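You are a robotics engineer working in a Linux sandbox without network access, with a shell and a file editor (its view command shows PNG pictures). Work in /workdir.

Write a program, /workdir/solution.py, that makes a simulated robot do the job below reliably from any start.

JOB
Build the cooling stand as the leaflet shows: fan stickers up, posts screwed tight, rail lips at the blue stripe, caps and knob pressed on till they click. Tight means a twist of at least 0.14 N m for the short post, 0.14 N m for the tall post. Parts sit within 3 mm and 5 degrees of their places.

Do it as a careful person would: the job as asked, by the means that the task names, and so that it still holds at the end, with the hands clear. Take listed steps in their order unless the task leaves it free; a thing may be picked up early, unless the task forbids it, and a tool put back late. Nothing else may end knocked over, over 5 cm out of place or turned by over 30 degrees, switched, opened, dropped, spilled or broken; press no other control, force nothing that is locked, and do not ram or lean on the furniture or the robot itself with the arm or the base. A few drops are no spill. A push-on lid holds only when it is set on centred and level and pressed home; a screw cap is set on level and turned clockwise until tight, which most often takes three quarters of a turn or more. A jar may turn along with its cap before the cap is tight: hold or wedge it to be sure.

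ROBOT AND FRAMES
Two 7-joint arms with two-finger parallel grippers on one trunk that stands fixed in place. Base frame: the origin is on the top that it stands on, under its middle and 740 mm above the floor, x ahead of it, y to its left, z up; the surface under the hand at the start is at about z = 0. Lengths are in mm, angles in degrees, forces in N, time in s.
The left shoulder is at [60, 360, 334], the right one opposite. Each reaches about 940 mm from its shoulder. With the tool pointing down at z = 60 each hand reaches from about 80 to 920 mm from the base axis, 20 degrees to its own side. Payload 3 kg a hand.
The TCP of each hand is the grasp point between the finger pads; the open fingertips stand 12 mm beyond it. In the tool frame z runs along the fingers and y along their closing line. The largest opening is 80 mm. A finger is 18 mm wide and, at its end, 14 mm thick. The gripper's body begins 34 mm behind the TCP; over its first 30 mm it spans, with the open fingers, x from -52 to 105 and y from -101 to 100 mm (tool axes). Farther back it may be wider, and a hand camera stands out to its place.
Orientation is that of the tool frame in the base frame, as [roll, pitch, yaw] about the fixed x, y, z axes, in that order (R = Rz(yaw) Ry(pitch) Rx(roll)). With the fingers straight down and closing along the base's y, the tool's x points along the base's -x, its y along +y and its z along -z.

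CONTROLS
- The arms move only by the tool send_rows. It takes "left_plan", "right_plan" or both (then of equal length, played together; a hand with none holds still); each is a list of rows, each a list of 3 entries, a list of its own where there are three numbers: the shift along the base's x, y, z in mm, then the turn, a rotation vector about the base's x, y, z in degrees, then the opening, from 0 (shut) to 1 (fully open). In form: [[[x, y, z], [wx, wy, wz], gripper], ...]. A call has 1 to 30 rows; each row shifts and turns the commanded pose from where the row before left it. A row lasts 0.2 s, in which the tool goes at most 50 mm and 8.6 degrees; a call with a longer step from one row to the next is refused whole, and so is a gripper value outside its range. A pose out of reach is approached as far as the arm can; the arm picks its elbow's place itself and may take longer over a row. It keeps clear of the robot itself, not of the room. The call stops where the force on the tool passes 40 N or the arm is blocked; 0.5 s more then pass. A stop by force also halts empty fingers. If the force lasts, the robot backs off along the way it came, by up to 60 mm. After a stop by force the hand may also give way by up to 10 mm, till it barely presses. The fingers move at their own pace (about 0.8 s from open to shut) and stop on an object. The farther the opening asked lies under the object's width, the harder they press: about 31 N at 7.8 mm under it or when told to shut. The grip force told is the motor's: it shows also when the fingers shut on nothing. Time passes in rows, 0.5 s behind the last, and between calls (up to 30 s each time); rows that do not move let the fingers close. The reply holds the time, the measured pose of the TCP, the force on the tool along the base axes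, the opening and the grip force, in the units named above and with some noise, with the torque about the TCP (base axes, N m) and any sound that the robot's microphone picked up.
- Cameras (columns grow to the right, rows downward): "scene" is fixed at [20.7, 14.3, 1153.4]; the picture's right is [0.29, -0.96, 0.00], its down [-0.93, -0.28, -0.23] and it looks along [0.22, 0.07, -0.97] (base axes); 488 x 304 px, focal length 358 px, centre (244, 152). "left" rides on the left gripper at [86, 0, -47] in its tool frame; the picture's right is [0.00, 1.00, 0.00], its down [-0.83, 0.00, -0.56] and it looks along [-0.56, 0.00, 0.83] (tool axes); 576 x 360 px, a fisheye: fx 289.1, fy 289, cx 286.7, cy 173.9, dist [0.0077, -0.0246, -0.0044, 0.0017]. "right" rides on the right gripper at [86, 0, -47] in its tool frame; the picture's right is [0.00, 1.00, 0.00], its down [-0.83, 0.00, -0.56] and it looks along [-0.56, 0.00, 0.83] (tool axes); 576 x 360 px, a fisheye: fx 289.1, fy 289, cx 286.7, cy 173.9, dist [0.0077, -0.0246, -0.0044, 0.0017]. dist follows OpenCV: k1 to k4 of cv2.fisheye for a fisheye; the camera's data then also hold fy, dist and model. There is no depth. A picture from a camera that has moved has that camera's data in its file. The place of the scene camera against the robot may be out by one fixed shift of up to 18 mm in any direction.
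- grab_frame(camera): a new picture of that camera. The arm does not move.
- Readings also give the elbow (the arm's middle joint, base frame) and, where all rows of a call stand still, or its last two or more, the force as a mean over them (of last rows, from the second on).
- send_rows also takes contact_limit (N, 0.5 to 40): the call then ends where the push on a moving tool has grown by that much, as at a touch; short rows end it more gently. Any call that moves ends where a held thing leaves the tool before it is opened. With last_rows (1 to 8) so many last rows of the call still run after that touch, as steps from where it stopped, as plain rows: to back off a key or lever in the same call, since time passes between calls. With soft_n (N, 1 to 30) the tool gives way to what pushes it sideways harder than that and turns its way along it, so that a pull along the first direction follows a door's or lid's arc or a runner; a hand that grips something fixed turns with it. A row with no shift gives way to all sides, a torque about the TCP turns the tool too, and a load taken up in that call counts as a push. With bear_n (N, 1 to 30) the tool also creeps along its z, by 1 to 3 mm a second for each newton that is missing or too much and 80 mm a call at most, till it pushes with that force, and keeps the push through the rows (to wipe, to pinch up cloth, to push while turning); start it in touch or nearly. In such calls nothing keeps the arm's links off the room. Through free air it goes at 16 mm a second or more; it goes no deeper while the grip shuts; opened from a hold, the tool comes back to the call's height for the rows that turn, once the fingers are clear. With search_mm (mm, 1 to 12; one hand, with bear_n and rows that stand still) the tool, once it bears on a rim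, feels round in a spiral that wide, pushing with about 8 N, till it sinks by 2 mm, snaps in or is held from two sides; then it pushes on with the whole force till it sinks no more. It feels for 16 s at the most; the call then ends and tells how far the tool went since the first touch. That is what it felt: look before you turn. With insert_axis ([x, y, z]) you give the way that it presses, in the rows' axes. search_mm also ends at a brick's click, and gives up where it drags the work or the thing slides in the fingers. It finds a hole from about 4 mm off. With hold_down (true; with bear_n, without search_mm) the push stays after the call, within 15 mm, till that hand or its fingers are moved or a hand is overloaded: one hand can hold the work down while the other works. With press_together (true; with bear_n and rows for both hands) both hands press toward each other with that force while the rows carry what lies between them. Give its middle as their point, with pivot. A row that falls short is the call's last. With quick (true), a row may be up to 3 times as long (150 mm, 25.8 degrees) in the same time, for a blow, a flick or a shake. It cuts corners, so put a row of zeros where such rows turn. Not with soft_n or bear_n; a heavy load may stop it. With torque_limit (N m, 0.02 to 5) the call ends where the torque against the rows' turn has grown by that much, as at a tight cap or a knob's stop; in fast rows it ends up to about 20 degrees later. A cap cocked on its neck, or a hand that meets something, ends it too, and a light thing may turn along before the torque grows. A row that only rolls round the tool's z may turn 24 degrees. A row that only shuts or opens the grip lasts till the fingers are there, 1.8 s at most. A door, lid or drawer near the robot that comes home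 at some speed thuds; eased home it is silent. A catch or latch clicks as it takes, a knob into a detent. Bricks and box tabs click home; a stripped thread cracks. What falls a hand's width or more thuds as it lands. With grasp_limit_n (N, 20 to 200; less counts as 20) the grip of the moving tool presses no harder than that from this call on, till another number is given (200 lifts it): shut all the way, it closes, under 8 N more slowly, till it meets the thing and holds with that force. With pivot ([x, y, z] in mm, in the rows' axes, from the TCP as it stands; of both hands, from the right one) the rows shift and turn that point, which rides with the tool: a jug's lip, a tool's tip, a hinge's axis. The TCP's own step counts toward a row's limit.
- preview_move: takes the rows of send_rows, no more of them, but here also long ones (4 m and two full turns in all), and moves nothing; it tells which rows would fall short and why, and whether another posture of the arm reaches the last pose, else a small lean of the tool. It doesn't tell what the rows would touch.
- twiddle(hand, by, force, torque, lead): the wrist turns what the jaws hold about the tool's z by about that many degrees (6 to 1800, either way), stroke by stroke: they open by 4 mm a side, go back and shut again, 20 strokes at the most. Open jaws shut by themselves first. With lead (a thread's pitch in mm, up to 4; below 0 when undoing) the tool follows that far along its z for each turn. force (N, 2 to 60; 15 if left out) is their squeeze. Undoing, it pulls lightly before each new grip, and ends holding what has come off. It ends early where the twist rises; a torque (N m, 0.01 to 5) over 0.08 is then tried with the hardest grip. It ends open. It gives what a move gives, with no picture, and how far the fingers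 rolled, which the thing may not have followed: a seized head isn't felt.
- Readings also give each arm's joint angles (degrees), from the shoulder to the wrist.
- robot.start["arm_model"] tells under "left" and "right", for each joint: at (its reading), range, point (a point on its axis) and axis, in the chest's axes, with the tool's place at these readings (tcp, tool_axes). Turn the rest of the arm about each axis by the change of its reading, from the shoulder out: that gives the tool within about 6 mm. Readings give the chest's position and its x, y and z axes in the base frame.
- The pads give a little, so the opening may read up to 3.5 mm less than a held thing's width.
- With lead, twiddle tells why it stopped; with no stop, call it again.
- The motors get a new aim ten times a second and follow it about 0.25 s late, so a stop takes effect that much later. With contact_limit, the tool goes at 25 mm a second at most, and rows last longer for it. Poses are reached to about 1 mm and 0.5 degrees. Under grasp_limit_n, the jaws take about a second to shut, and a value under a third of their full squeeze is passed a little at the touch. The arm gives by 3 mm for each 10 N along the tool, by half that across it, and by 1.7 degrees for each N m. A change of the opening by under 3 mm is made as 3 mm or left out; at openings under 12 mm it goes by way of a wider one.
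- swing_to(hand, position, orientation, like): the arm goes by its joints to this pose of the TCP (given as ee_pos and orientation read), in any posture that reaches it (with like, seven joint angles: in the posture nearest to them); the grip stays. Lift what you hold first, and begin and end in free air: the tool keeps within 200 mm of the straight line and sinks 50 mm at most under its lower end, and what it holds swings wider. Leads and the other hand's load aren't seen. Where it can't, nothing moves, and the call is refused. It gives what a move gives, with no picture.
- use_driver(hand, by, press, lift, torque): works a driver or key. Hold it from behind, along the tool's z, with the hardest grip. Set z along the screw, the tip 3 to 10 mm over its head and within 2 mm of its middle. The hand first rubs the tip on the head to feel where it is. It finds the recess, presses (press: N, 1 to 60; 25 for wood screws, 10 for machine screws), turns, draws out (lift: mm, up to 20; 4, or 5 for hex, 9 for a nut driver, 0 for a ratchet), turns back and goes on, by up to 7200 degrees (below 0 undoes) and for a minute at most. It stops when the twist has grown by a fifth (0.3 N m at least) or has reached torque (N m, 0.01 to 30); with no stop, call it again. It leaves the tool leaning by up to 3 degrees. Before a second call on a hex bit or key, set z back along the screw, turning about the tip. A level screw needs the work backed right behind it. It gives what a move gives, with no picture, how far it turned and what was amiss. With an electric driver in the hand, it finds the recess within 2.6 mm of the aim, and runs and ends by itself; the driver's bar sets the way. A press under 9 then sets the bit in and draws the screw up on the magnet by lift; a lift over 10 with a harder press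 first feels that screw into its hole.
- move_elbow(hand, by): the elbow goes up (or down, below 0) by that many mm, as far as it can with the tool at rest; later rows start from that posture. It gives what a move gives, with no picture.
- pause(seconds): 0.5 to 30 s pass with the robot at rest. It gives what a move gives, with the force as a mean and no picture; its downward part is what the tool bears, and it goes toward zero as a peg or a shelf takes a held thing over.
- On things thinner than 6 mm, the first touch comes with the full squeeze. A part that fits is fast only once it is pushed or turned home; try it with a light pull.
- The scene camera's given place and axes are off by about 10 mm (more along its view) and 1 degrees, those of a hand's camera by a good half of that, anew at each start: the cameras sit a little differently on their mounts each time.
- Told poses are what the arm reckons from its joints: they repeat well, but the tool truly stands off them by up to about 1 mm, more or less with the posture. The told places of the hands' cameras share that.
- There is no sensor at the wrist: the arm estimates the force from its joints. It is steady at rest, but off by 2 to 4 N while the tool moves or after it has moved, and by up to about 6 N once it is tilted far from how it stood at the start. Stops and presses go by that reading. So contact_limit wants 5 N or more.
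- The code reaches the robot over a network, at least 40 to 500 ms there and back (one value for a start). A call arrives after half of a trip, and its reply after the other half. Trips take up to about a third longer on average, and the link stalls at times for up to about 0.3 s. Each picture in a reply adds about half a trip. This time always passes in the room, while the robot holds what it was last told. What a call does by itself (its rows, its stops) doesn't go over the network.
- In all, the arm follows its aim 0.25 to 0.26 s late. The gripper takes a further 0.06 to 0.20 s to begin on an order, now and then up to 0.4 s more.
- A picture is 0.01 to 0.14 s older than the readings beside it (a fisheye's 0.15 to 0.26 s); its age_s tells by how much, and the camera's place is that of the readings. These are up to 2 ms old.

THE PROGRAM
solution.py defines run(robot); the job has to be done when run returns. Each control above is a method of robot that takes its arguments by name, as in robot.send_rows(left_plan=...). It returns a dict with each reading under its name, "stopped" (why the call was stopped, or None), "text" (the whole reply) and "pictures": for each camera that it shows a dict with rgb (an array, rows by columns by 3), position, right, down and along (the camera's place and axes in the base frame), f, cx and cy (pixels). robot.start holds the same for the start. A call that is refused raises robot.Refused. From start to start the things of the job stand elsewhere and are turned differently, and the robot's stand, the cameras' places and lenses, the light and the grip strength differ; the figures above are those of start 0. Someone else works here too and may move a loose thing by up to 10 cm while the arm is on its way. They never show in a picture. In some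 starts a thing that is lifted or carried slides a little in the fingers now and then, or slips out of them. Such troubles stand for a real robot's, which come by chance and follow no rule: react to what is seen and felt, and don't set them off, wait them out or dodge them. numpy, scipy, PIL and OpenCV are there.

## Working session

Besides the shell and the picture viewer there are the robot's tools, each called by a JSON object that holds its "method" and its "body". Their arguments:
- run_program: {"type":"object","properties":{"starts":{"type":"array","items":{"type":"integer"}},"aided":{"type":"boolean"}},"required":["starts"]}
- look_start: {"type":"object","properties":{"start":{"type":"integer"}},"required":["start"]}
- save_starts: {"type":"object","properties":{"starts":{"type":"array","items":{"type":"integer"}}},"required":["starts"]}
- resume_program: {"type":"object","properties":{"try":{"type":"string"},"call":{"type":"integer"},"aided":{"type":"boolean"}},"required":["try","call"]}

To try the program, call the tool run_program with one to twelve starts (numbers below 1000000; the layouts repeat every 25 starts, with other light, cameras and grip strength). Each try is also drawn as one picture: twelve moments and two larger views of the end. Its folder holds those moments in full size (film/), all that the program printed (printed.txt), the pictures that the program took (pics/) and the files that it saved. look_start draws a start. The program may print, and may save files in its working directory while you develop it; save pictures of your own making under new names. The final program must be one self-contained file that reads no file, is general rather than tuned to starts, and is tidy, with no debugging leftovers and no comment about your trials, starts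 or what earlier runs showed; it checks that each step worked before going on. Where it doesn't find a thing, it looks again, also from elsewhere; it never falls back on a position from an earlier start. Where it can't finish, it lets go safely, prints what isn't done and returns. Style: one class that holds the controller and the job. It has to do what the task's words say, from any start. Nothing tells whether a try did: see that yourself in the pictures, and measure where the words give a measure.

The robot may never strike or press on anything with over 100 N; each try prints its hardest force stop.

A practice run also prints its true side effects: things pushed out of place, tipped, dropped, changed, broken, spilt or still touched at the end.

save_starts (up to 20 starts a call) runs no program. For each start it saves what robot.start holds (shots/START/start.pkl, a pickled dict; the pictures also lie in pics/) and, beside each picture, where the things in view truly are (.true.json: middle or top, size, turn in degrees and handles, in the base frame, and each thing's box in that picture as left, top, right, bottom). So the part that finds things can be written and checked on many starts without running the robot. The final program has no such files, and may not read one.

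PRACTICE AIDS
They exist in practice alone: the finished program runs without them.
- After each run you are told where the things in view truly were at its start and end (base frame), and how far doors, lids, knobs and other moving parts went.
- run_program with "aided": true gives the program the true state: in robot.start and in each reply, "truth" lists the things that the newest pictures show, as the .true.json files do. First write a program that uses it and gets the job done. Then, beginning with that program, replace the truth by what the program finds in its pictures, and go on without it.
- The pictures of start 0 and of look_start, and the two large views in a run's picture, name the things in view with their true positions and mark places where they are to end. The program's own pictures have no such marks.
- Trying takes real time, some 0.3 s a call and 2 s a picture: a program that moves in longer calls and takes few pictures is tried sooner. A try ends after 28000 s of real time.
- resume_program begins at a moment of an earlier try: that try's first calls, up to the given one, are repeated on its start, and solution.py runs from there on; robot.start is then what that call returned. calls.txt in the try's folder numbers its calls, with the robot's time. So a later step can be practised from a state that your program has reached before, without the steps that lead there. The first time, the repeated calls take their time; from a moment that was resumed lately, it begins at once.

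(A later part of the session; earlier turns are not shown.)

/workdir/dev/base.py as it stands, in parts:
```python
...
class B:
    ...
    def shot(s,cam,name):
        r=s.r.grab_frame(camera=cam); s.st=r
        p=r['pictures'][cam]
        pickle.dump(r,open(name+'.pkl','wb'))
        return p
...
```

{"method": "run_program", "body": {"starts": [0], "aided": true}}

```text
start 0: the program crashed; ended at 4 s after 3 calls; force stops 0; side effects: none; picture: runs/004_start0/film.png
truly, at the start (base frame, mm): cooler plate middle [222.0, 151.0, 27.0], turned -176.0 degrees; small fan middle [241.0, 335.0, 8.0], turned 141.0 degrees; fan guard middle [361.0, 360.0, 16.0], turned -89.0 degrees; small fan middle [281.0, 421.0, 8.0], turned 124.0 degrees; fan guard middle [362.0, 445.0, 16.0], turned -95.0 degrees; small fan middle [359.0, 669.0, 8.0], turned -126.0 degrees; fan guard middle [360.0, 532.0, 16.0], turned -82.0 degrees; lipped rail middle [449.0, 407.0, 14.0], turned -83.0 degrees; plain rail middle [481.0, -146.0, 7.0], turned -96.0 degrees; pin cap middle [279.0, -228.0, 7.0], turned -35.0 degrees; short post middle [400.0, -71.0, 13.0], turned -160.0 degrees; short post middle [294.0, -68.0, 13.0], turned 64.0 degrees; tall post middle [393.0, -242.0, 13.0], turned -56.0 degrees; tall post middle [340.0, -363.0, 13.0], turned -84.0 degrees; speed knob middle [407.0, 40.0, 8.0], turned 162.0 degrees; leaflet middle [633.0, 182.0, 133.0], turned -92.0 degrees
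truly, at the end (base frame, mm): cooler plate middle [222.0, 151.0, 27.0], turned -176.0 degrees; small fan middle [241.0, 335.0, 8.0], turned 141.0 degrees; fan guard middle [361.0, 360.0, 16.0], turned -89.0 degrees; small fan middle [281.0, 421.0, 8.0], turned 124.0 degrees; fan guard middle [362.0, 445.0, 16.0], turned -95.0 degrees; small fan middle [359.0, 669.0, 8.0], turned -126.0 degrees; fan guard middle [360.0, 532.0, 16.0], turned -82.0 degrees; lipped rail middle [449.0, 407.0, 14.0], turned -83.0 degrees; plain rail middle [481.0, -146.0, 7.0], turned -96.0 degrees; pin cap middle [279.0, -228.0, 7.0], turned -35.0 degrees; short post middle [400.0, -71.0, 13.0], turned -160.0 degrees; short post middle [294.0, -68.0, 13.0], turned 64.0 degrees; tall post middle [393.0, -242.0, 13.0], turned -56.0 degrees; tall post middle [340.0, -363.0, 13.0], turned -84.0 degrees; speed knob middle [407.0, 40.0, 8.0], turned 162.0 degrees; leaflet middle [633.0, 182.0, 133.0], turned -92.0 degrees
'tilt': 90, 'foot_top_z': [0.0, 25.0]}, {'name': 'tall post', 'centre': [393.0, -242.0, 13.0], 'size': [25.0, 25.0, 75.0], 'yaw': -56.0, 'tilt': 90, 'foot_top_z': [0.0, 25.0]}, {'name': 'tall post', 'centre': [340.0, -363.0, 13.0], 'size': [25.0, 25.0, 75.0], 'yaw': -84.0, 'tilt': 90, 'foot_top_z': [0.0, 25.0]}, {'name': 'speed knob', 'centre': [407.0, 40.0, 8.0], 'size': [20.0, 20.0, 16.0], 'yaw': 162.0, 'tilt': 0, 'foot_top_z': [0.0, 16.0]}, {'name': 'leaflet', 'centre': [633.0, 182.0, 133.0], 'size': [420.0, 193.0, 265.0], 'yaw': -92.0, 'tilt': 0, 'foot_top_z': [0.0, 265.0]}]
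['Refused', 'start']
t: 1.6
left_ee_pos: [419.9, 249.7, 330.2]
left_orientation: [179.8, 0.1, 180.0]
left_contact_force: [1.3, 2.2, -1.4]
left_torque: [-0.08, 0.1, -0.08]
left_gripper_width: 80.0
left_grip_force: 0.0
left_joint angles: [0.7, -31.4, 15.4, 148.8, 8.7, 62.0, 9.8]
left_elbow: [-36.8, 339.0, 645.0]
right_ee_pos: [571.3, -120.4, 300.6]
right_orientation: [-180.0, 0.0, 179.9]
right_contact_force: [-0.1, -0.1, 0.1]
right_torque: [0.0, 0.0, 0.0]
right_gripper_width: 80.0
right_grip_force: 0.0
right_joint angles: [20.1, 4.6, 5.1, 117.6, -0.5, 57.8, 25.5]
right_elbow: [158.1, -316.0, 642.2]
left joints allow a turn about the tool's z of: [280.0, -140.0]
chest position: [-0.1, -0.1, 334.0]
chest axes: [[1.0, 0.0, 0.0], [0.0, 1.0, 0.0], [0.0, 0.0, 1.0]] dict_keys(['stopped', 'text', 't', 'left_ee_pos', 'left_orientation', 'left_contact_force', 'left_torque', 'left_gripper_width', 'left_grip_force', 'left_joint angles', 'left_elbow', 'right_ee_pos', 'right_orientation', 'right_contact_force', 'right_torque', 'right_gripper_width', 'right_grip_force', 'right_joint angles', 'right_elbow', "left joints allow a turn about the tool's z of", 'chest position', 'chest axes', 'truth', 'pictures']) dict_keys([])
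[609.9110845  320.         292.56712657] [610.  320.5 292.2]
Traceback (most recent call last):
  File "solution.py", line 48, in run
    b.move(h,p,R); print(p,b.pose(h)[0])
    ~~~~~~^^^^^^^
  File "solution.py", line 18, in move
    p0,R0=s.pose(h)
          ~~~~~~^^^
  File "solution.py", line 12, in pose
    def pose(s,h): return np.array(s.st[h+'_ee_pos']), Rrpy(s.st[h+'_orientation'])
                                   ~~~~^^^^^^^^^^^^^
KeyError: 'left_ee_pos'
```

```bash
cd /workdir && sed -i 's/r=s.r.grab_frame(camera=cam); s.st=r/r=s.r.grab_frame(camera=cam); r={**s.st,**r}/' dev/base.py solution.py && cat runs/004_start0/calls.txt; ls -R runs/004_start0
```

```text
1 1.6 s send_rows
2 3.4 s send_rows
3 3.6 s grab_frame
runs/004_start0:
calls.txt
film
film.png
leaf0.pkl
pics
printed.txt
solution.py

runs/004_start0/film:
00_0s.png
01_0s.png
02_0s.png
03_0s.png
04_0s.png
05_0s.png
06_4s.png
07_4s.png
08_4s.png
09_4s.png
10_4s.png
11_4s.png

runs/004_start0/pics:
000_left.json
000_left.png
000_right.json
000_right.png
000_scene.json
000_scene.png
003_left.json
003_left.png
```

{"method": "run_program", "body": {"starts": [0], "aided": true}}

```text
start 0: the program ran to its end; ended at 36 s after 30 calls; force stops 0; side effects: none; picture: runs/005_start0/film.png
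truly, at the start (base frame, mm): cooler plate middle [222.0, 151.0, 27.0], turned -176.0 degrees; small fan middle [241.0, 335.0, 8.0], turned 141.0 degrees; fan guard middle [361.0, 360.0, 16.0], turned -89.0 degrees; small fan middle [281.0, 421.0, 8.0], turned 124.0 degrees; fan guard middle [362.0, 445.0, 16.0], turned -95.0 degrees; small fan middle [359.0, 669.0, 8.0], turned -126.0 degrees; fan guard middle [360.0, 532.0, 16.0], turned -82.0 degrees; lipped rail middle [449.0, 407.0, 14.0], turned -83.0 degrees; plain rail middle [481.0, -146.0, 7.0], turned -96.0 degrees; pin cap middle [279.0, -228.0, 7.0], turned -35.0 degrees; short post middle [400.0, -71.0, 13.0], turned -160.0 degrees; short post middle [294.0, -68.0, 13.0], turned 64.0 degrees; tall post middle [393.0, -242.0, 13.0], turned -56.0 degrees; tall post middle [340.0, -363.0, 13.0], turned -84.0 degrees; speed knob middle [407.0, 40.0, 8.0], turned 162.0 degrees; leaflet middle [633.0, 182.0, 133.0], turned -92.0 degrees
truly, at the end (base frame, mm): cooler plate middle [222.0, 151.0, 27.0], turned -176.0 degrees; small fan middle [241.0, 335.0, 8.0], turned 141.0 degrees; fan guard middle [361.0, 360.0, 16.0], turned -89.0 degrees; small fan middle [281.0, 421.0, 8.0], turned 124.0 degrees; fan guard middle [362.0, 445.0, 16.0], turned -95.0 degrees; small fan middle [359.0, 669.0, 8.0], turned -126.0 degrees; fan guard middle [360.0, 532.0, 16.0], turned -82.0 degrees; lipped rail middle [449.0, 407.0, 14.0], turned -83.0 degrees; plain rail middle [481.0, -146.0, 7.0], turned -96.0 degrees; pin cap middle [170.0, -33.0, 7.0], turned 117.0 degrees; pin cap middle [157.0, -84.0, 7.0], turned -49.0 degrees; pin cap middle [235.0, -114.0, 7.0], turned 127.0 degrees; pin cap middle [192.0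, -67.0, 7.0], turned -108.0 degrees; pin cap middle [279.0, -228.0, 7.0], turned -35.0 degrees; short post middle [400.0, -71.0, 13.0], turned -160.0 degrees; short post middle [294.0, -68.0, 13.0], turned 64.0 degrees
_ee_pos', 'left_orientation', 'left_contact_force', 'left_torque', 'left_gripper_width', 'left_grip_force', 'left_joint angles', 'left_elbow', 'right_ee_pos', 'right_orientation', 'right_contact_force', 'right_torque', 'right_gripper_width', 'right_grip_force', 'right_joint angles', 'right_elbow', "left joints allow a turn about the tool's z of", 'chest position', 'chest axes', 'truth', 'pictures']) dict_keys([])
[609.9110845  320.         292.56712657] [610.2 320.5 292.5]
[609.9110845  182.         292.56712657] [610.3 182.6 293. ]
[609.9110845   45.         292.56712657] [615.3  59.5 291.5]
[566.9110845  320.         217.56712657] [560.9 304.1 218.2]
[566.9110845  182.         217.56712657] [567.3 182.  217.7]
[566.9110845   45.         217.56712657] [566.7  46.2 217.1]
[519.9110845  320.         142.56712657] [520.6 319.4 143.4]
[519.9110845  182.         142.56712657] [519.3 183.3 142. ]
[519.9110845   45.         142.56712657] [519.9  43.5 141.9]
[265.7 150.6 232.7] [17.4, -19.5, 16.7, 152.9, 23.2, 77.2, 20.2]
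[344.3 151.2 122.9] [13.8, 7.6, 15.2, 143.7, 16.0, 61.0, 17.6]
[405.  443.2 123.6] [-5.9, 8.6, -4.9, 141.1, -5.8, 63.7, -6.9]
[304.2 381.1 122.5] [-2.3, -5.6, -1.5, 160.7, -2.5, 59.0, -2.0]
[492.2 407.5 173.6] [-2.9, 14.0, -2.1, 123.3, -2.8, 76.7, -3.7]
t: 35.6
left_ee_pos: [492.2, 407.5, 173.6]
left_orientation: [179.7, -34.1, -180.0]
left_contact_force: [0.9, 0.1, -1.0]
left_torque: [0.11, -0.06, 0.04]
left_gripper_width: 80.0
left_grip_force: 0.1
left_joint angles: [-2.9, 14.0, -2.1, 123.3, -2.8, 76.7, -3.7]
left_elbow: [216.0, 371.0, 620.9]
right_ee_pos: [571.5, -120.3, 300.8]
right_orientation: [180.0, 0.0, 179.9]
right_contact_force: [-0.3, 1.5, -0.7]
right_torque: [-0.16, -0.05, -0.05]
right_gripper_width: 80.0
right_grip_force: 0.0
right_joint angles: [20.1, 4.6, 5.1, 117.6, -0.5, 57.8, 25.5]
right_elbow: [158.0, -316.0, 642.0]
left joints allow a turn about the tool's z of: [210.0, -120.0]
chest position: [-0.1, -0.1, 334.0]
chest axes: [[1.0, 0.0, 0.0], [0.0, 1.0, 0.0], [0.0, 0.0, 1.0]] dict_keys(['stopped', 'text', 't', 'left_ee_pos', 'left_orientation', 'left_contact_force', 'left_torque', 'left_gripper_width', 'left_grip_force', 'left_joint angles', 'left_elbow', 'right_ee_pos', 'right_orientation', 'right_contact_force', 'right_torque', 'right_gripper_width', 'right_grip_force', 'right_joint angles', 'right_elbow', "left joints allow a turn about the tool's z of", 'chest position', 'chest axes', 'truth', 'pictures']) dict_keys([])
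```

```bash
cd /workdir && cat > dev/viz.py <<'E'
import numpy as np, cv2, pickle
def proj(p, X):
    X=np.asarray(X,float)-np.asarray(p['position'])
    x=X@p['right']; y=X@p['down']; z=X@p['along']
    if 'dist' in p:
        r=np.hypot(x,y)+1e-9; t=np.arctan2(r,z); k=p['dist']; t2=t*t
        d=t*(1+t2*(k[0]+t2*(k[1]+t2*(k[2]+t2*k[3]))))
        return np.stack([p['cx']+p['f']*d*x/r, p['cy']+p['fy']*d*y/r],-1)
    return np.stack([p['cx']+p['f']*x/z,p['cy']+p['f']*y/z],-1)
def plane(p,o,u,v,w,h,s):
    a,b=np.meshgrid((np.arange(int(w*s))+.5)/s-w/2,(np.arange(int(h*s))+.5)/s-h/2)
    X=np.array(o)+a[...,None]*np.array(u)+b[...,None]*np.array(v)
    m=proj(p,X).astype(np.float32)
    return cv2.remap(p['rgb'][:,:,::-1],m[...,0],m[...,1],cv2.INTER_CUBIC)
def load(f):
    r=pickle.load(open(f,'rb')); return r, list(r['pictures'].values())[0]
def wb(im,q=97):
    im=im.astype(float); return np.clip(im/np.percentile(im.reshape(-1,3),q,axis=0)*235,0,255).astype(np.uint8)
def grid(ims,n):
    h=max(i.shape[0] for i in ims); w=max(i.shape[1] for i in ims)
    ims=[np.pad(i if i.ndim==3 else cv2.cvtColor(i,cv2.COLOR_GRAY2BGR),((0,h-i.shape[0]),(0,w-i.shape[1]),(0,0))) for i in ims]
    while len(ims)%n: ims.append(ims[0]*0)
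    return np.vstack([np.hstack(ims[i:i+n]) for i in range(0,len(ims),n)])
E
python3 - <<'E'
import sys; sys.path.insert(0,'dev')
from viz import *
ims=[]
for k in range(9):
    r,p=load(f'runs/005_start0/leaf{k}.pkl')
    ims.append(wb(p['rgb'][::-1,::-1,::-1]))
cv2.imwrite('m.png',grid(ims,3))
ims=[]
for k in range(9,14):
    r,p=load(f'runs/005_start0/top{k}.pkl')
    ims.append(wb(p['rgb'][::-1,::-1,::-1],99))
cv2.imwrite('m2.png',grid(ims,2))
E
```

```text
(no output)
```

View /workdir/m.png

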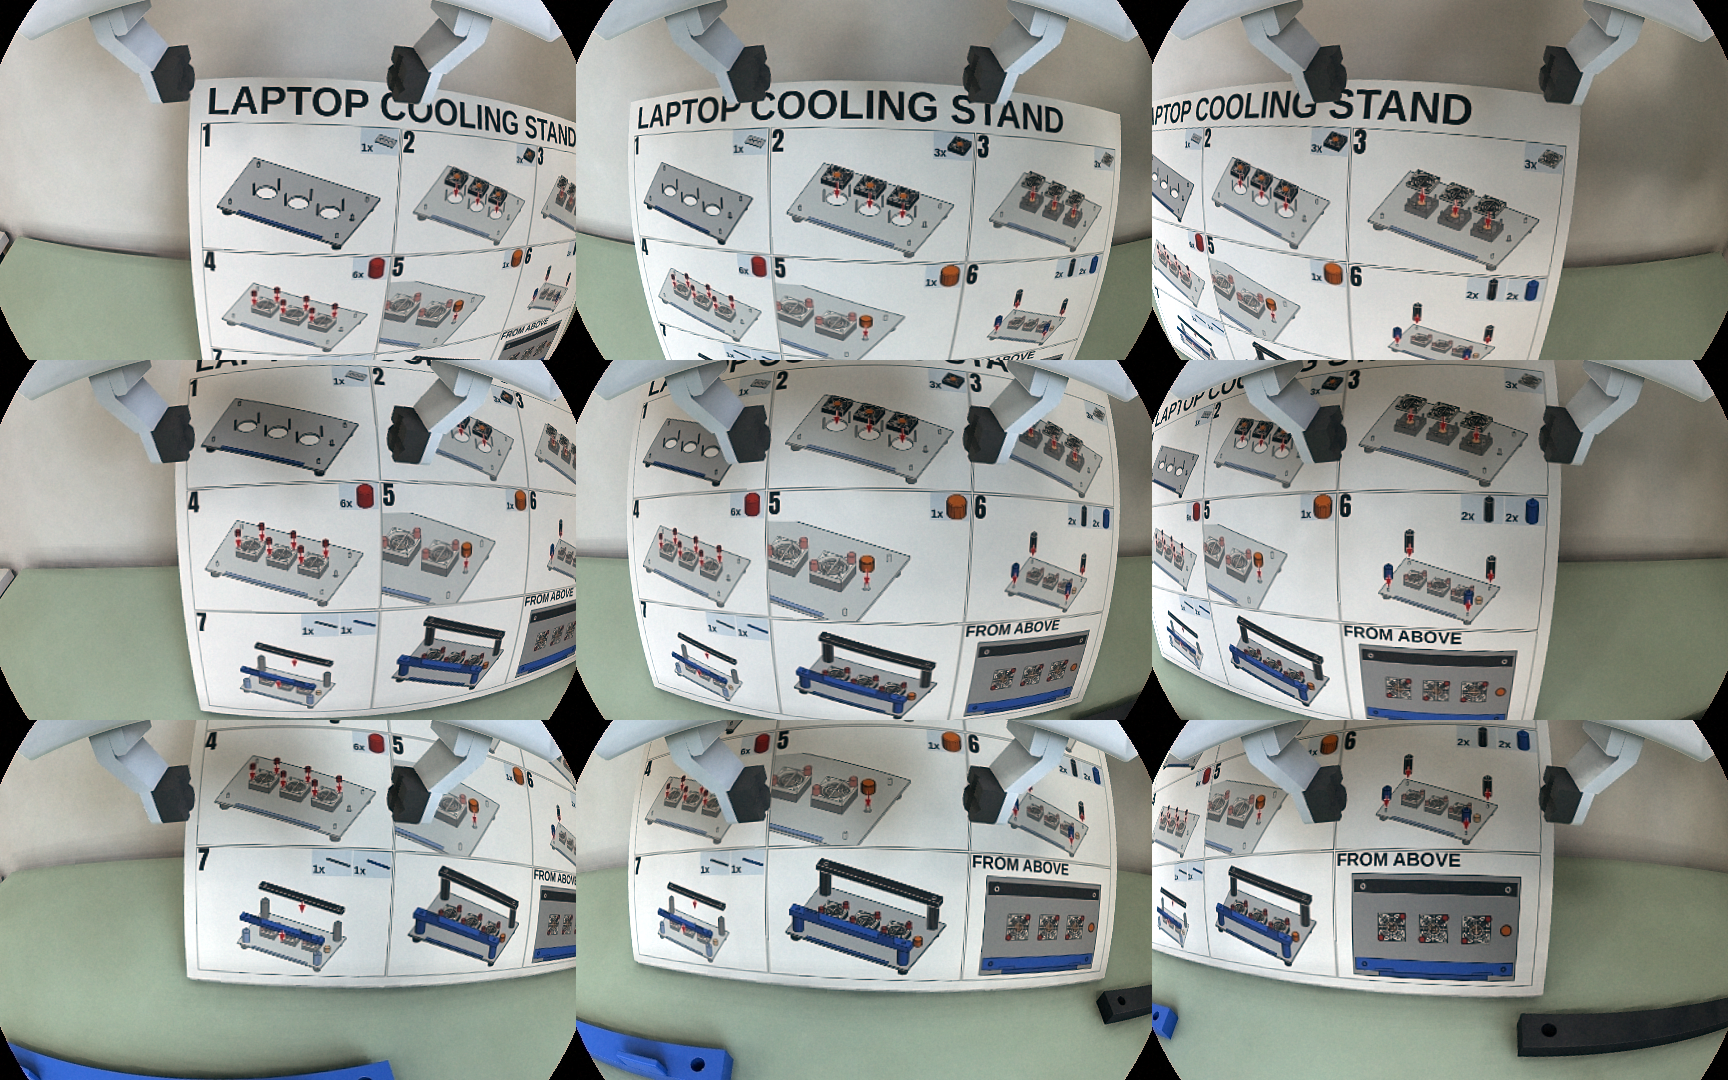

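View /workdir/m2.png

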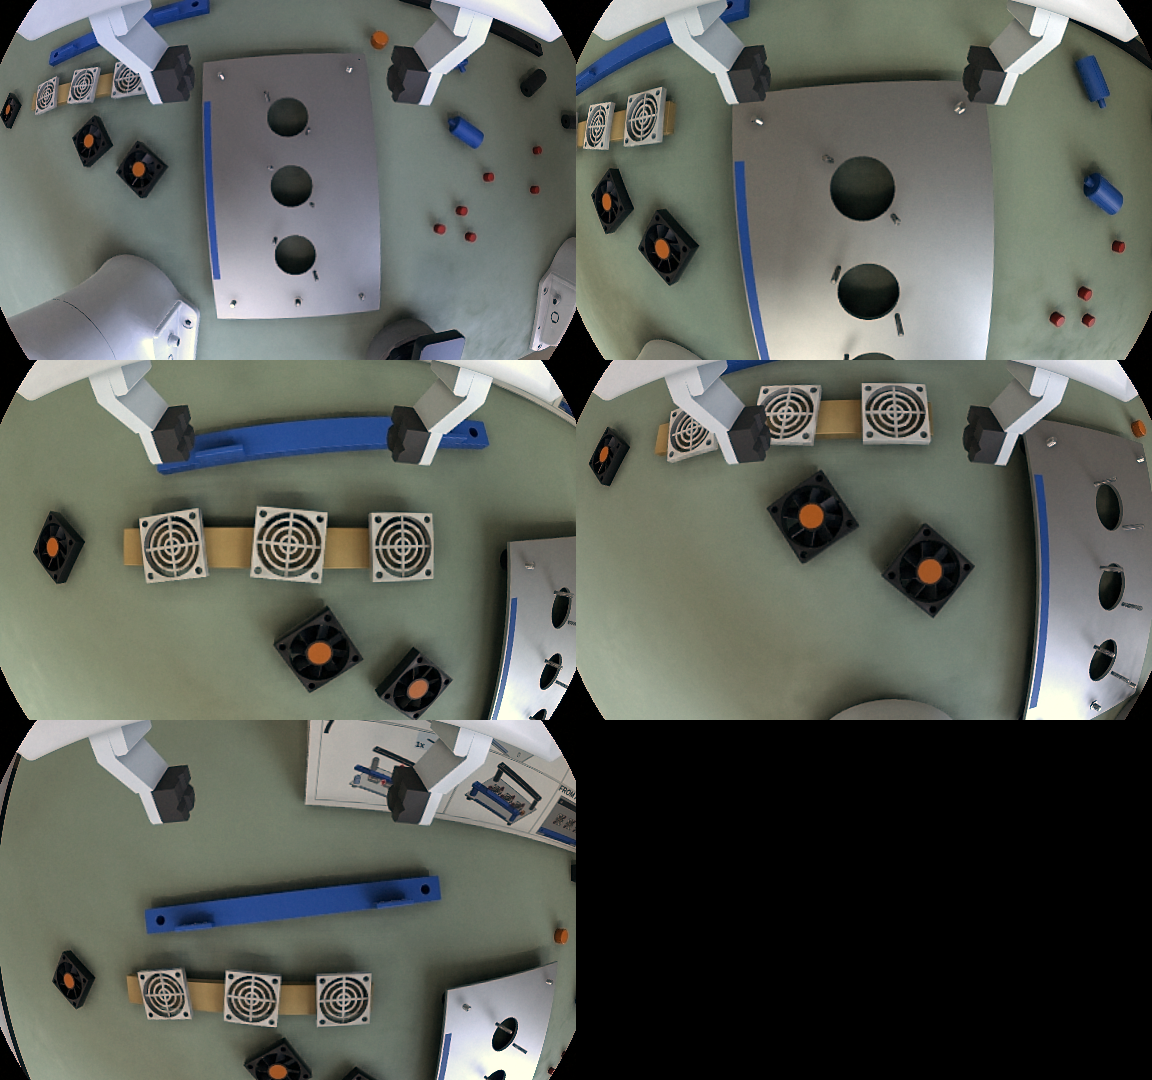

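```bash
cd /workdir && python3 - <<'E'
import sys; sys.path.insert(0,'dev')
from viz import *
ims=[]
for k,(x,y) in [(0,(290,200)),(1,(290,200)),(2,(300,205)),(3,(290,200)),(4,(290,200)),(5,(290,200)),(6,(290,190)),(7,(290,190)),(8,(290,190))]:
    r,p=load(f'runs/005_start0/leaf{k}.pkl')
    im=wb(p['rgb'][::-1,::-1,::-1])[y-75:y+75,x-110:x+110]
    ims.append(cv2.resize(im,None,fx=2.8,fy=2.8,interpolation=cv2.INTER_CUBIC))
cv2.imwrite('m.png',grid(ims,3))
E
```

```text
(no output)
```

View /workdir/m.png

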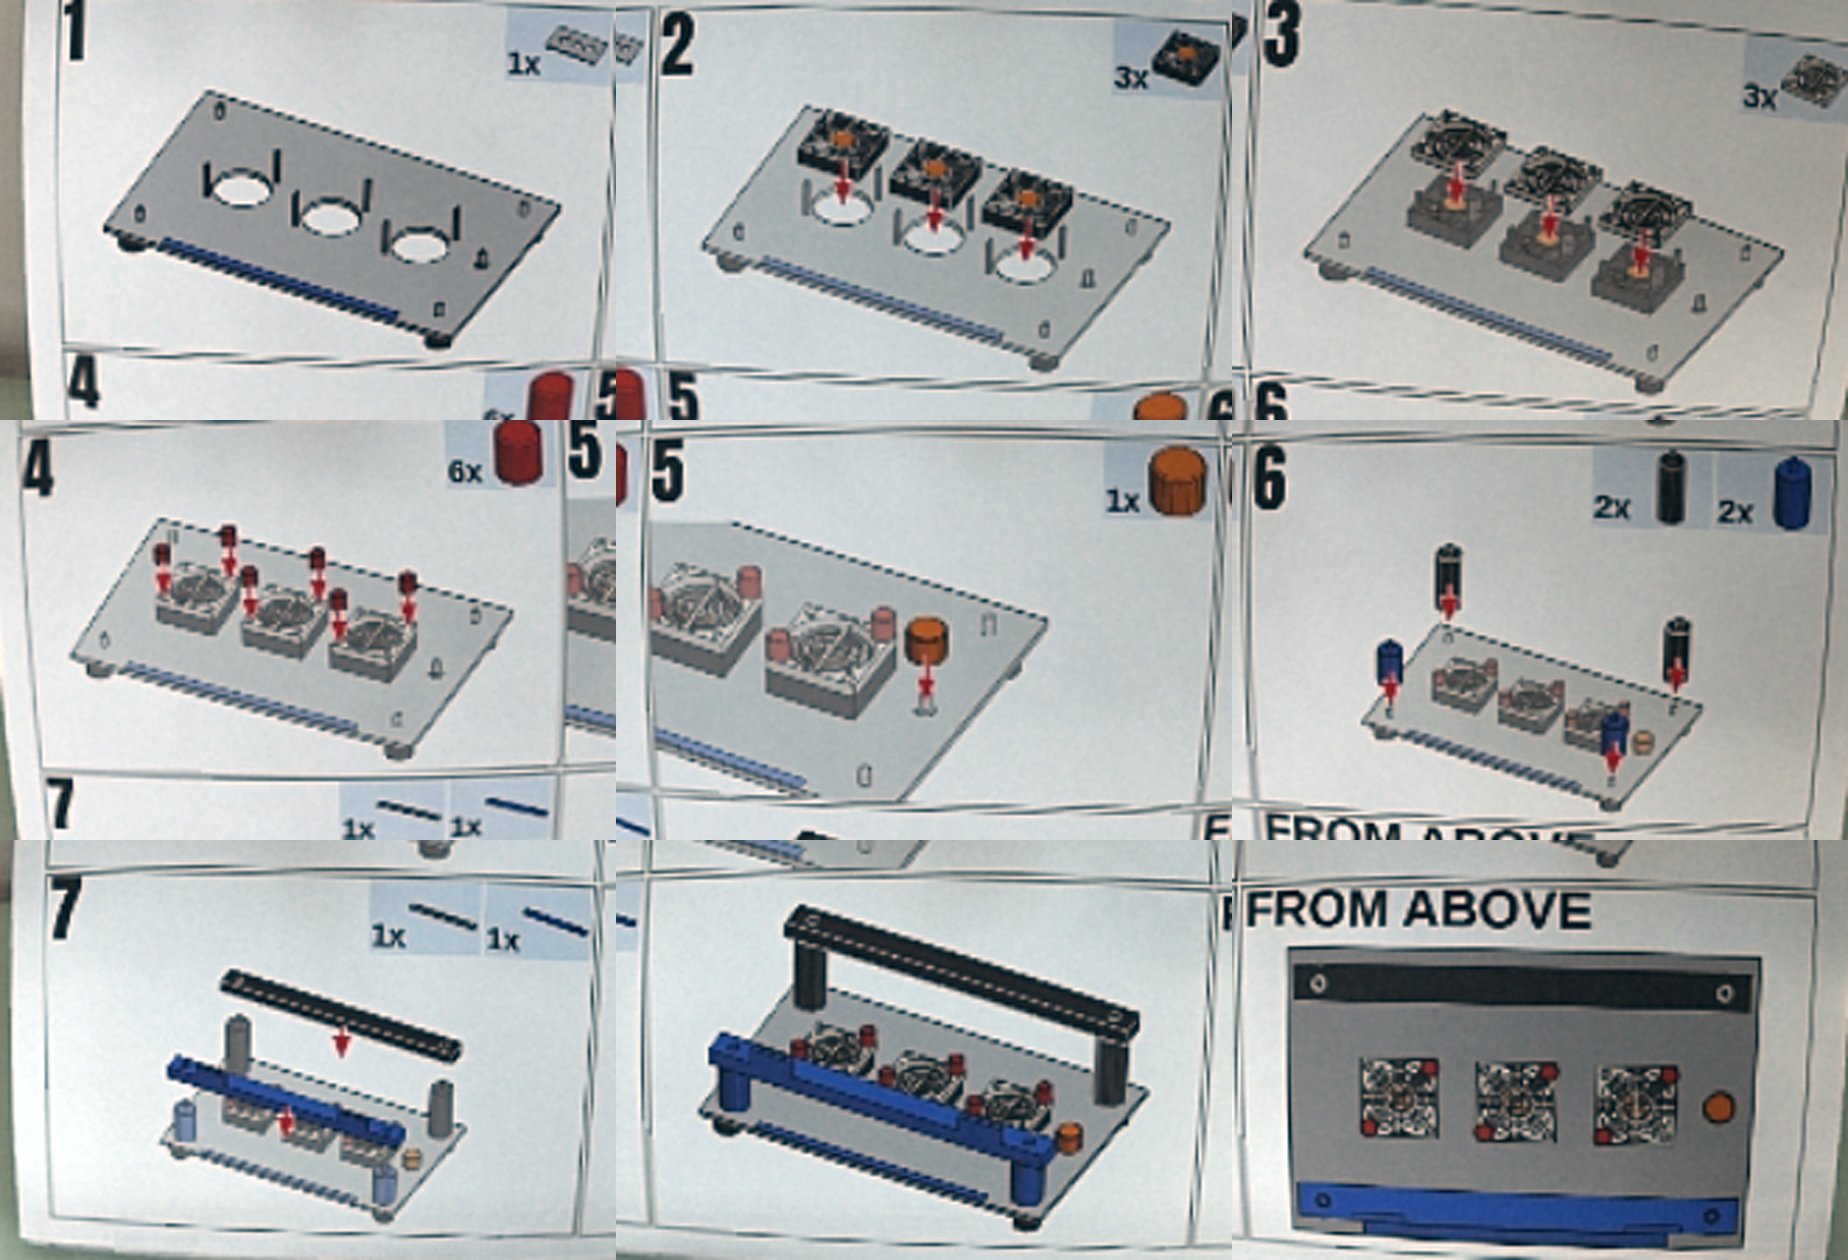

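```bash
cd /workdir && cat > dev/base.py <<'E'
import numpy as np, cv2, pickle, json
from scipy.spatial.transform import Rotation as Rot
def Rrpy(o): return Rot.from_euler('xyz', o, degrees=True).as_matrix()
def Rz(a): return Rot.from_euler('z', a, degrees=True).as_matrix()
def Ry(a): return Rot.from_euler('y', a, degrees=True).as_matrix()
def Rx(a): return Rot.from_euler('x', a, degrees=True).as_matrix()
DOWN=np.diag([-1.,1,-1])
def T(yaw=0,tilt=0,roll=0): return Rz(yaw)@Ry(tilt)@Rx(roll)@DOWN
CAM=np.array([86.,0,-47]); ALONG=np.array([-.5624,0,.8269])
class B:
    def __init__(s, robot):
        s.r=robot; s.st=robot.start; s.g={h:min(1,s.st[h+'_gripper_width']/80) for h in ('left','right')}; s.n=0; s.log=[]
        s.cmd={h:s.pose(h) for h in s.g}
    def pose(s,h): return np.array(s.st[h+'_ee_pos']), Rrpy(s.st[h+'_orientation'])
    def send(s,h,rows,**k):
        s.st=s.r.send_rows(**{h+'_plan':rows},**k)
        p,R=s.cmd[h]
        for d,w,g in rows:
            p=p+d; R=Rot.from_rotvec(w,degrees=True).as_matrix()@R
        s.cmd[h]=(p,R)
        if s.st['stopped'] or 'bear_n' in k: s.cmd[h]=s.pose(h)
        if s.st['stopped']: print('STOP',s.st['stopped'])
        return s.st
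    def rows(s,h,p=None,R=None,step=40):
        p0,R0=s.cmd[h]
        d=np.zeros(3) if p is None else np.array(p)-p0
        w=np.zeros(3) if R is None else Rot.from_matrix(R@R0.T).as_rotvec(degrees=True)
        n=int(max(1,np.ceil(np.linalg.norm(d)/step),np.ceil(np.linalg.norm(w)/8)))
        return [[(d/n).tolist(),(w/n).tolist(),s.g[h]]]*n
    def move(s,h,p=None,R=None,g=None,step=40,**k):
        if g is not None: s.g[h]=g
        rows=s.rows(h,p,R,step)
        while rows:
            s.send(h,rows[:30],**k); rows=rows[30:]
            if s.st['stopped']: break
        if p is not None and np.linalg.norm(s.pose(h)[0]-p)>2.5: print('short',np.round(p,1),s.pose(h)[0],s.extra())
        return s.st
    def extra(s):
        return [l for l in s.st['text'].split('\n') if not l.startswith(('left','right','chest','t:'))]
    def shot(s,cam,name):
        r=s.r.grab_frame(camera=cam); r={**s.st,**r}
        pickle.dump(r,open(name+'.pkl','wb'))
        return r['pictures'][cam]
    def aim(s,target,dist,R):
        return np.array(target)-R@ALONG*dist-R@CAM
    def brief(s,h):
        st=s.st; return f"t{st['t']} p{st[h+'_ee_pos']} o{st[h+'_orientation']} F{st[h+'_contact_force']} M{st[h+'_torque']} w{st[h+'_gripper_width']} g{st[h+'_grip_force']} q{st[h+'_joint angles']} {s.extra()}"
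E
cat dev/base.py > solution.py; cat >> solution.py <<'E'
def run(robot):
    b=B(robot)
    # park left, right hand takes the plate and its parts
    b.move('left',[400,520,320],T(20))
    h='right'
    b.move(h,[420,-100,300],T(0))
    k=0
    for yaw,tilt,t,d in [(0,34,[222,151,20],300),(60,34,[222,151,20],260),(60,0,[222,151,20],240),(120,20,[222,151,20],240),(150,0,[222,151,20],240),(90,-10,[300,151,20],170),(90,-10,[222,151,20],170),(90,-10,[130,151,20],170),(30,0,[300,120,20],170),(0,0,[340,100,20],150)]:
        R=T(yaw,tilt); b.move(h,b.aim(t,d,R),R); b.shot(h,f'r{k}'); k+=1
    for yaw,tilt,t,d in [(0,0,[407,40,8],140),(0,0,[400,-71,12],140),(64,0,[294,-68,12],140),(-20,34,[340,-70,12],190),(-56,0,[393,-242,12],140),(-56,34,[393,-242,12],160),(0,34,[481,-146,12],240),(0,0,[481,-16,12],140),(90,0,[340,-363,12],140),(90,0,[220,-90,12],140),(90,34,[220,-90,12],170)]:
        R=T(yaw,tilt); b.move(h,b.aim(t,d,R),R); b.shot(h,f'r{k}'); k+=1
    R=T(150,-10); b.move(h,[260,-40,260],R); b.shot(h,f'r{k}'); k+=1
    # look at the other hand
    b.move(h,[400,-100,330],T(90,-30))
    b.move('left',[400,200,250],T(0)); b.shot(h,f'r{k}'); k+=1
    b.move('left',[400,200,250],T(-90)); b.shot(h,f'r{k}'); k+=1
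    b.move(h,[400,-400,330],T(0))
    h='left'; k=0
    for yaw,tilt,t,d in [(-60,34,[222,151,20],280),(-60,0,[260,151,20],240),(-120,20,[260,151,20],240),(-150,0,[260,151,20],240),(0,0,[300,151,20],200),(0,0,[361,360,20],135),(0,34,[361,360,20],150),(-39,0,[241,335,15],135),(-39,34,[241,335,15],150),(0,0,[460,290,14],135),(0,34,[460,290,14],150)]:
        R=T(yaw,tilt); b.move(h,b.aim(t,d,R),R); b.shot(h,f'l{k}'); k+=1
    b.move(h,[350,450,150],T(0))
    for p,R in (([60,560,10],T(90)),([130,200,40],T(-60)),([79,230,60],T(-60))):
        r=robot.preview_move(left_plan=b.rows(h,p,R)); print(r.keys(), r['text'][:900])
E
```

```text
(no output)
```

{"method": "run_program", "body": {"starts": [0]}}

```text
start 0: the program ran to its end; ended at 95 s after 78 calls; force stops 1, the hardest at 269 N; side effects: none; picture: runs/006_start0/film.png
truly, at the start (base frame, mm): cooler plate middle [222.0, 151.0, 27.0], turned -176.0 degrees; small fan middle [241.0, 335.0, 8.0], turned 141.0 degrees; fan guard middle [361.0, 360.0, 16.0], turned -89.0 degrees; small fan middle [281.0, 421.0, 8.0], turned 124.0 degrees; fan guard middle [362.0, 445.0, 16.0], turned -95.0 degrees; small fan middle [359.0, 669.0, 8.0], turned -126.0 degrees; fan guard middle [360.0, 532.0, 16.0], turned -82.0 degrees; lipped rail middle [449.0, 407.0, 14.0], turned -83.0 degrees; plain rail middle [481.0, -146.0, 7.0], turned -96.0 degrees; pin cap middle [279.0, -228.0, 7.0], turned -35.0 degrees; short post middle [400.0, -71.0, 13.0], turned -160.0 degrees; short post middle [294.0, -68.0, 13.0], turned 64.0 degrees; tall post middle [393.0, -242.0, 13.0], turned -56.0 degrees; tall post middle [340.0, -363.0, 13.0], turned -84.0 degrees; speed knob middle [407.0,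 40.0, 8.0], turned 162.0 degrees; leaflet middle [633.0, 182.0, 133.0], turned -92.0 degrees
truly, at the end (base frame, mm): cooler plate middle [222.0, 151.0, 27.0], turned -176.0 degrees; small fan middle [241.0, 335.0, 8.0], turned 141.0 degrees; fan guard middle [361.0, 360.0, 16.0], turned -89.0 degrees; small fan middle [281.0, 421.0, 8.0], turned 124.0 degrees; fan guard middle [362.0, 445.0, 16.0], turned -95.0 degrees; small fan middle [359.0, 669.0, 8.0], turned -126.0 degrees; fan guard middle [360.0, 532.0, 16.0], turned -82.0 degrees; lipped rail middle [449.0, 407.0, 14.0], turned -83.0 degrees; plain rail middle [481.0, -146.0, 7.0], turned -96.0 degrees; pin cap middle [170.0, -33.0, 7.0], turned 117.0 degrees; pin cap middle [157.0, -84.0, 7.0], turned -49.0 degrees; pin cap middle [235.0, -114.0, 7.0], turned 127.0 degrees; pin cap middle [192.0, -67.0, 7.0], turned -108.0 degrees; pin cap middle [218.0, -219.0, 7.0], turned 76.0 degrees; pin cap middle [279.0, -228.0, 7.0], turned -35.0 degrees; short post middle [400.0, -71.0, 13.0], turned -160.0 degrees
35.5 193.4 171.5] [236.6 186.6 173.7] ['the right forearm leant on something, up to 23 N', 'hardest press of base, trunk or arm so far: 83 N', 'stops so far: 2']
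short [257.1 146.  179.1] [257.9 139.1 181.4] ['hardest press of base, trunk or arm so far: 83 N', 'stops so far: 2']
short [302.4 175.5 171.5] [303.4 169.1 174.4] ['hardest press of base, trunk or arm so far: 83 N', 'stops so far: 2']
short [273.5 151.  138.4] [275.  144.4 141.8] ['hardest press of base, trunk or arm so far: 83 N', 'stops so far: 2']
short [371.1 360.   84.6] [372.2 353.1  87.5] ['hardest press of base, trunk or arm so far: 83 N', 'stops so far: 2']
short [405.4 360.   82.9] [406.9 353.4  86.5] ['hardest press of base, trunk or arm so far: 83 N', 'stops so far: 2']
short [248.8 328.7  79.6] [282.5 328.2  83.4] ['hardest press of base, trunk or arm so far: 83 N', 'stops so far: 2']
short [275.5 307.   77.9] [309.5 306.1  82.6] ['hardest press of base, trunk or arm so far: 83 N', 'stops so far: 2']
short [470.1 290.   78.6] [504.6 289.6  82.9] ['hardest press of base, trunk or arm so far: 83 N', 'stops so far: 2']
STOP stopped in row 5 (left hand): the force on the tool passed its limit at 269 N (the readings are from after the stop); the commanded pose is now the measured one
short [504.4 290.   76.9] [526.6 285.8  90.2] ['the left wrist leant on something, up to 55 N', 'hardest press of base, trunk or arm so far: 83 N', 'stops so far: 3, the hardest at 269 N', 'stopped in row 5 (left hand): the force on the tool passed its limit at 269 N (the readings are from after the stop); the commanded pose is now the measured one']
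dict_keys(['stopped', 'text', 'left hand would fall short', 'pictures']) left hand would fall short: row 3, 4, 5, 6, 7, 8, 9, 10, 11, 12 (row 3: joint 4 at its end (1 is at the shoulder); short by 16.0 mm and 4.0 degrees; another posture of the arm reaches the last pose)
dict_keys(['stopped', 'text', 'left hand would fall short', 'pictures']) left hand would fall short: row 2, 3, 4, 5, 6, 7, 8, 9 (row 2: the arm would meet the robot's body; short by 23.0 mm and 4.0 degrees; no clear posture reaches the last pose from here; it does with the tool turned by [26.0, 15.0, 0.0] degrees about the base axes)
dict_keys(['stopped', 'text', 'left hand would fall short', 'pictures']) left hand would fall short: row 2, 3, 4, 5, 6, 7, 8, 9, 10 (row 2: joint 4 at its end (1 is at the shoulder); short by 24.0 mm and 4.0 degrees; no clear posture reaches the last pose from here)
```

```bash
cd /workdir && cut -c1-330 runs/006_start0/printed.txt | head -16; python3 - <<'E'
import sys; sys.path.insert(0,'dev')
from viz import *
ims=[]
for k in list(range(0,24)):
    r,p=load(f'runs/006_start0/r{k}.pkl')
    im=p['rgb'][::-1,::-1,::-1].copy(); cv2.putText(im,str(k),(5,350),0,1,(0,255,255),2)
    ims.append(im)
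cv2.imwrite('m.png',grid(ims[:12],3));cv2.imwrite('m2.png',grid(ims[12:],3))
E
```

```text
STOP stopped in row 5 (right hand): the arm was blocked (forearm on something outside); the commanded pose is now the measured one
short [ 400 -100  330] [320.3 -65.5 291.8] ['the right forearm leant on something, up to 84 N', 'hardest press of base, trunk or arm so far: 83 N', 'stops so far: 1', 'stopped in row 5 (right hand): the arm was blocked (forearm on something outside); the commanded pose is now the measured one']
STOP stopped in row 3 (right hand): the arm was blocked (forearm on something outside); the commanded pose is now the measured one
short [ 400 -400  330] [321.7 -77.1 293.8] ['the right forearm leant on something, up to 107 N', 'hardest press of base, trunk or arm so far: 83 N', 'stops so far: 2', 'stopped in row 3 (right hand): the arm was blocked (forearm on something outside); the commanded pose is now the measured one']
short [235.5 193.4 171.5] [236.6 186.6 173.7] ['the right forearm leant on something, up to 23 N', 'hardest press of base, trunk or arm so far: 83 N', 'stops so far: 2']
short [257.1 146.  179.1] [257.9 139.1 181.4] ['hardest press of base, trunk or arm so far: 83 N', 'stops so far: 2']
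short [302.4 175.5 171.5] [303.4 169.1 174.4] ['hardest press of base, trunk or arm so far: 83 N', 'stops so far: 2']
short [273.5 151.  138.4] [275.  144.4 141.8] ['hardest press of base, trunk or arm so far: 83 N', 'stops so far: 2']
short [371.1 360.   84.6] [372.2 353.1  87.5] ['hardest press of base, trunk or arm so far: 83 N', 'stops so far: 2']
short [405.4 360.   82.9] [406.9 353.4  86.5] ['hardest press of base, trunk or arm so far: 83 N', 'stops so far: 2']
short [248.8 328.7  79.6] [282.5 328.2  83.4] ['hardest press of base, trunk or arm so far: 83 N', 'stops so far: 2']
short [275.5 307.   77.9] [309.5 306.1  82.6] ['hardest press of base, trunk or arm so far: 83 N', 'stops so far: 2']
short [470.1 290.   78.6] [504.6 289.6  82.9] ['hardest press of base, trunk or arm so far: 83 N', 'stops so far: 2']
STOP stopped in row 5 (left hand): the force on the tool passed its limit at 269 N (the readings are from after the stop); the commanded pose is now the measured one
short [504.4 290.   76.9] [526.6 285.8  90.2] ['the left wrist leant on something, up to 55 N', 'hardest press of base, trunk or arm so far: 83 N', 'stops so far: 3, the hardest at 269 N', 'stopped in row 5 (left hand): the force on the tool passed its limit at 269 N (the readings are from after the stop); the commanded pose is 
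dict_keys(['stopped', 'text', 'left hand would fall short', 'pictures']) left hand would fall short: row 3, 4, 5, 6, 7, 8, 9, 10, 11, 12 (row 3: joint 4 at its end (1 is at the shoulder); short by 16.0 mm and 4.0 degrees; another posture of the arm reaches the last pose)
```

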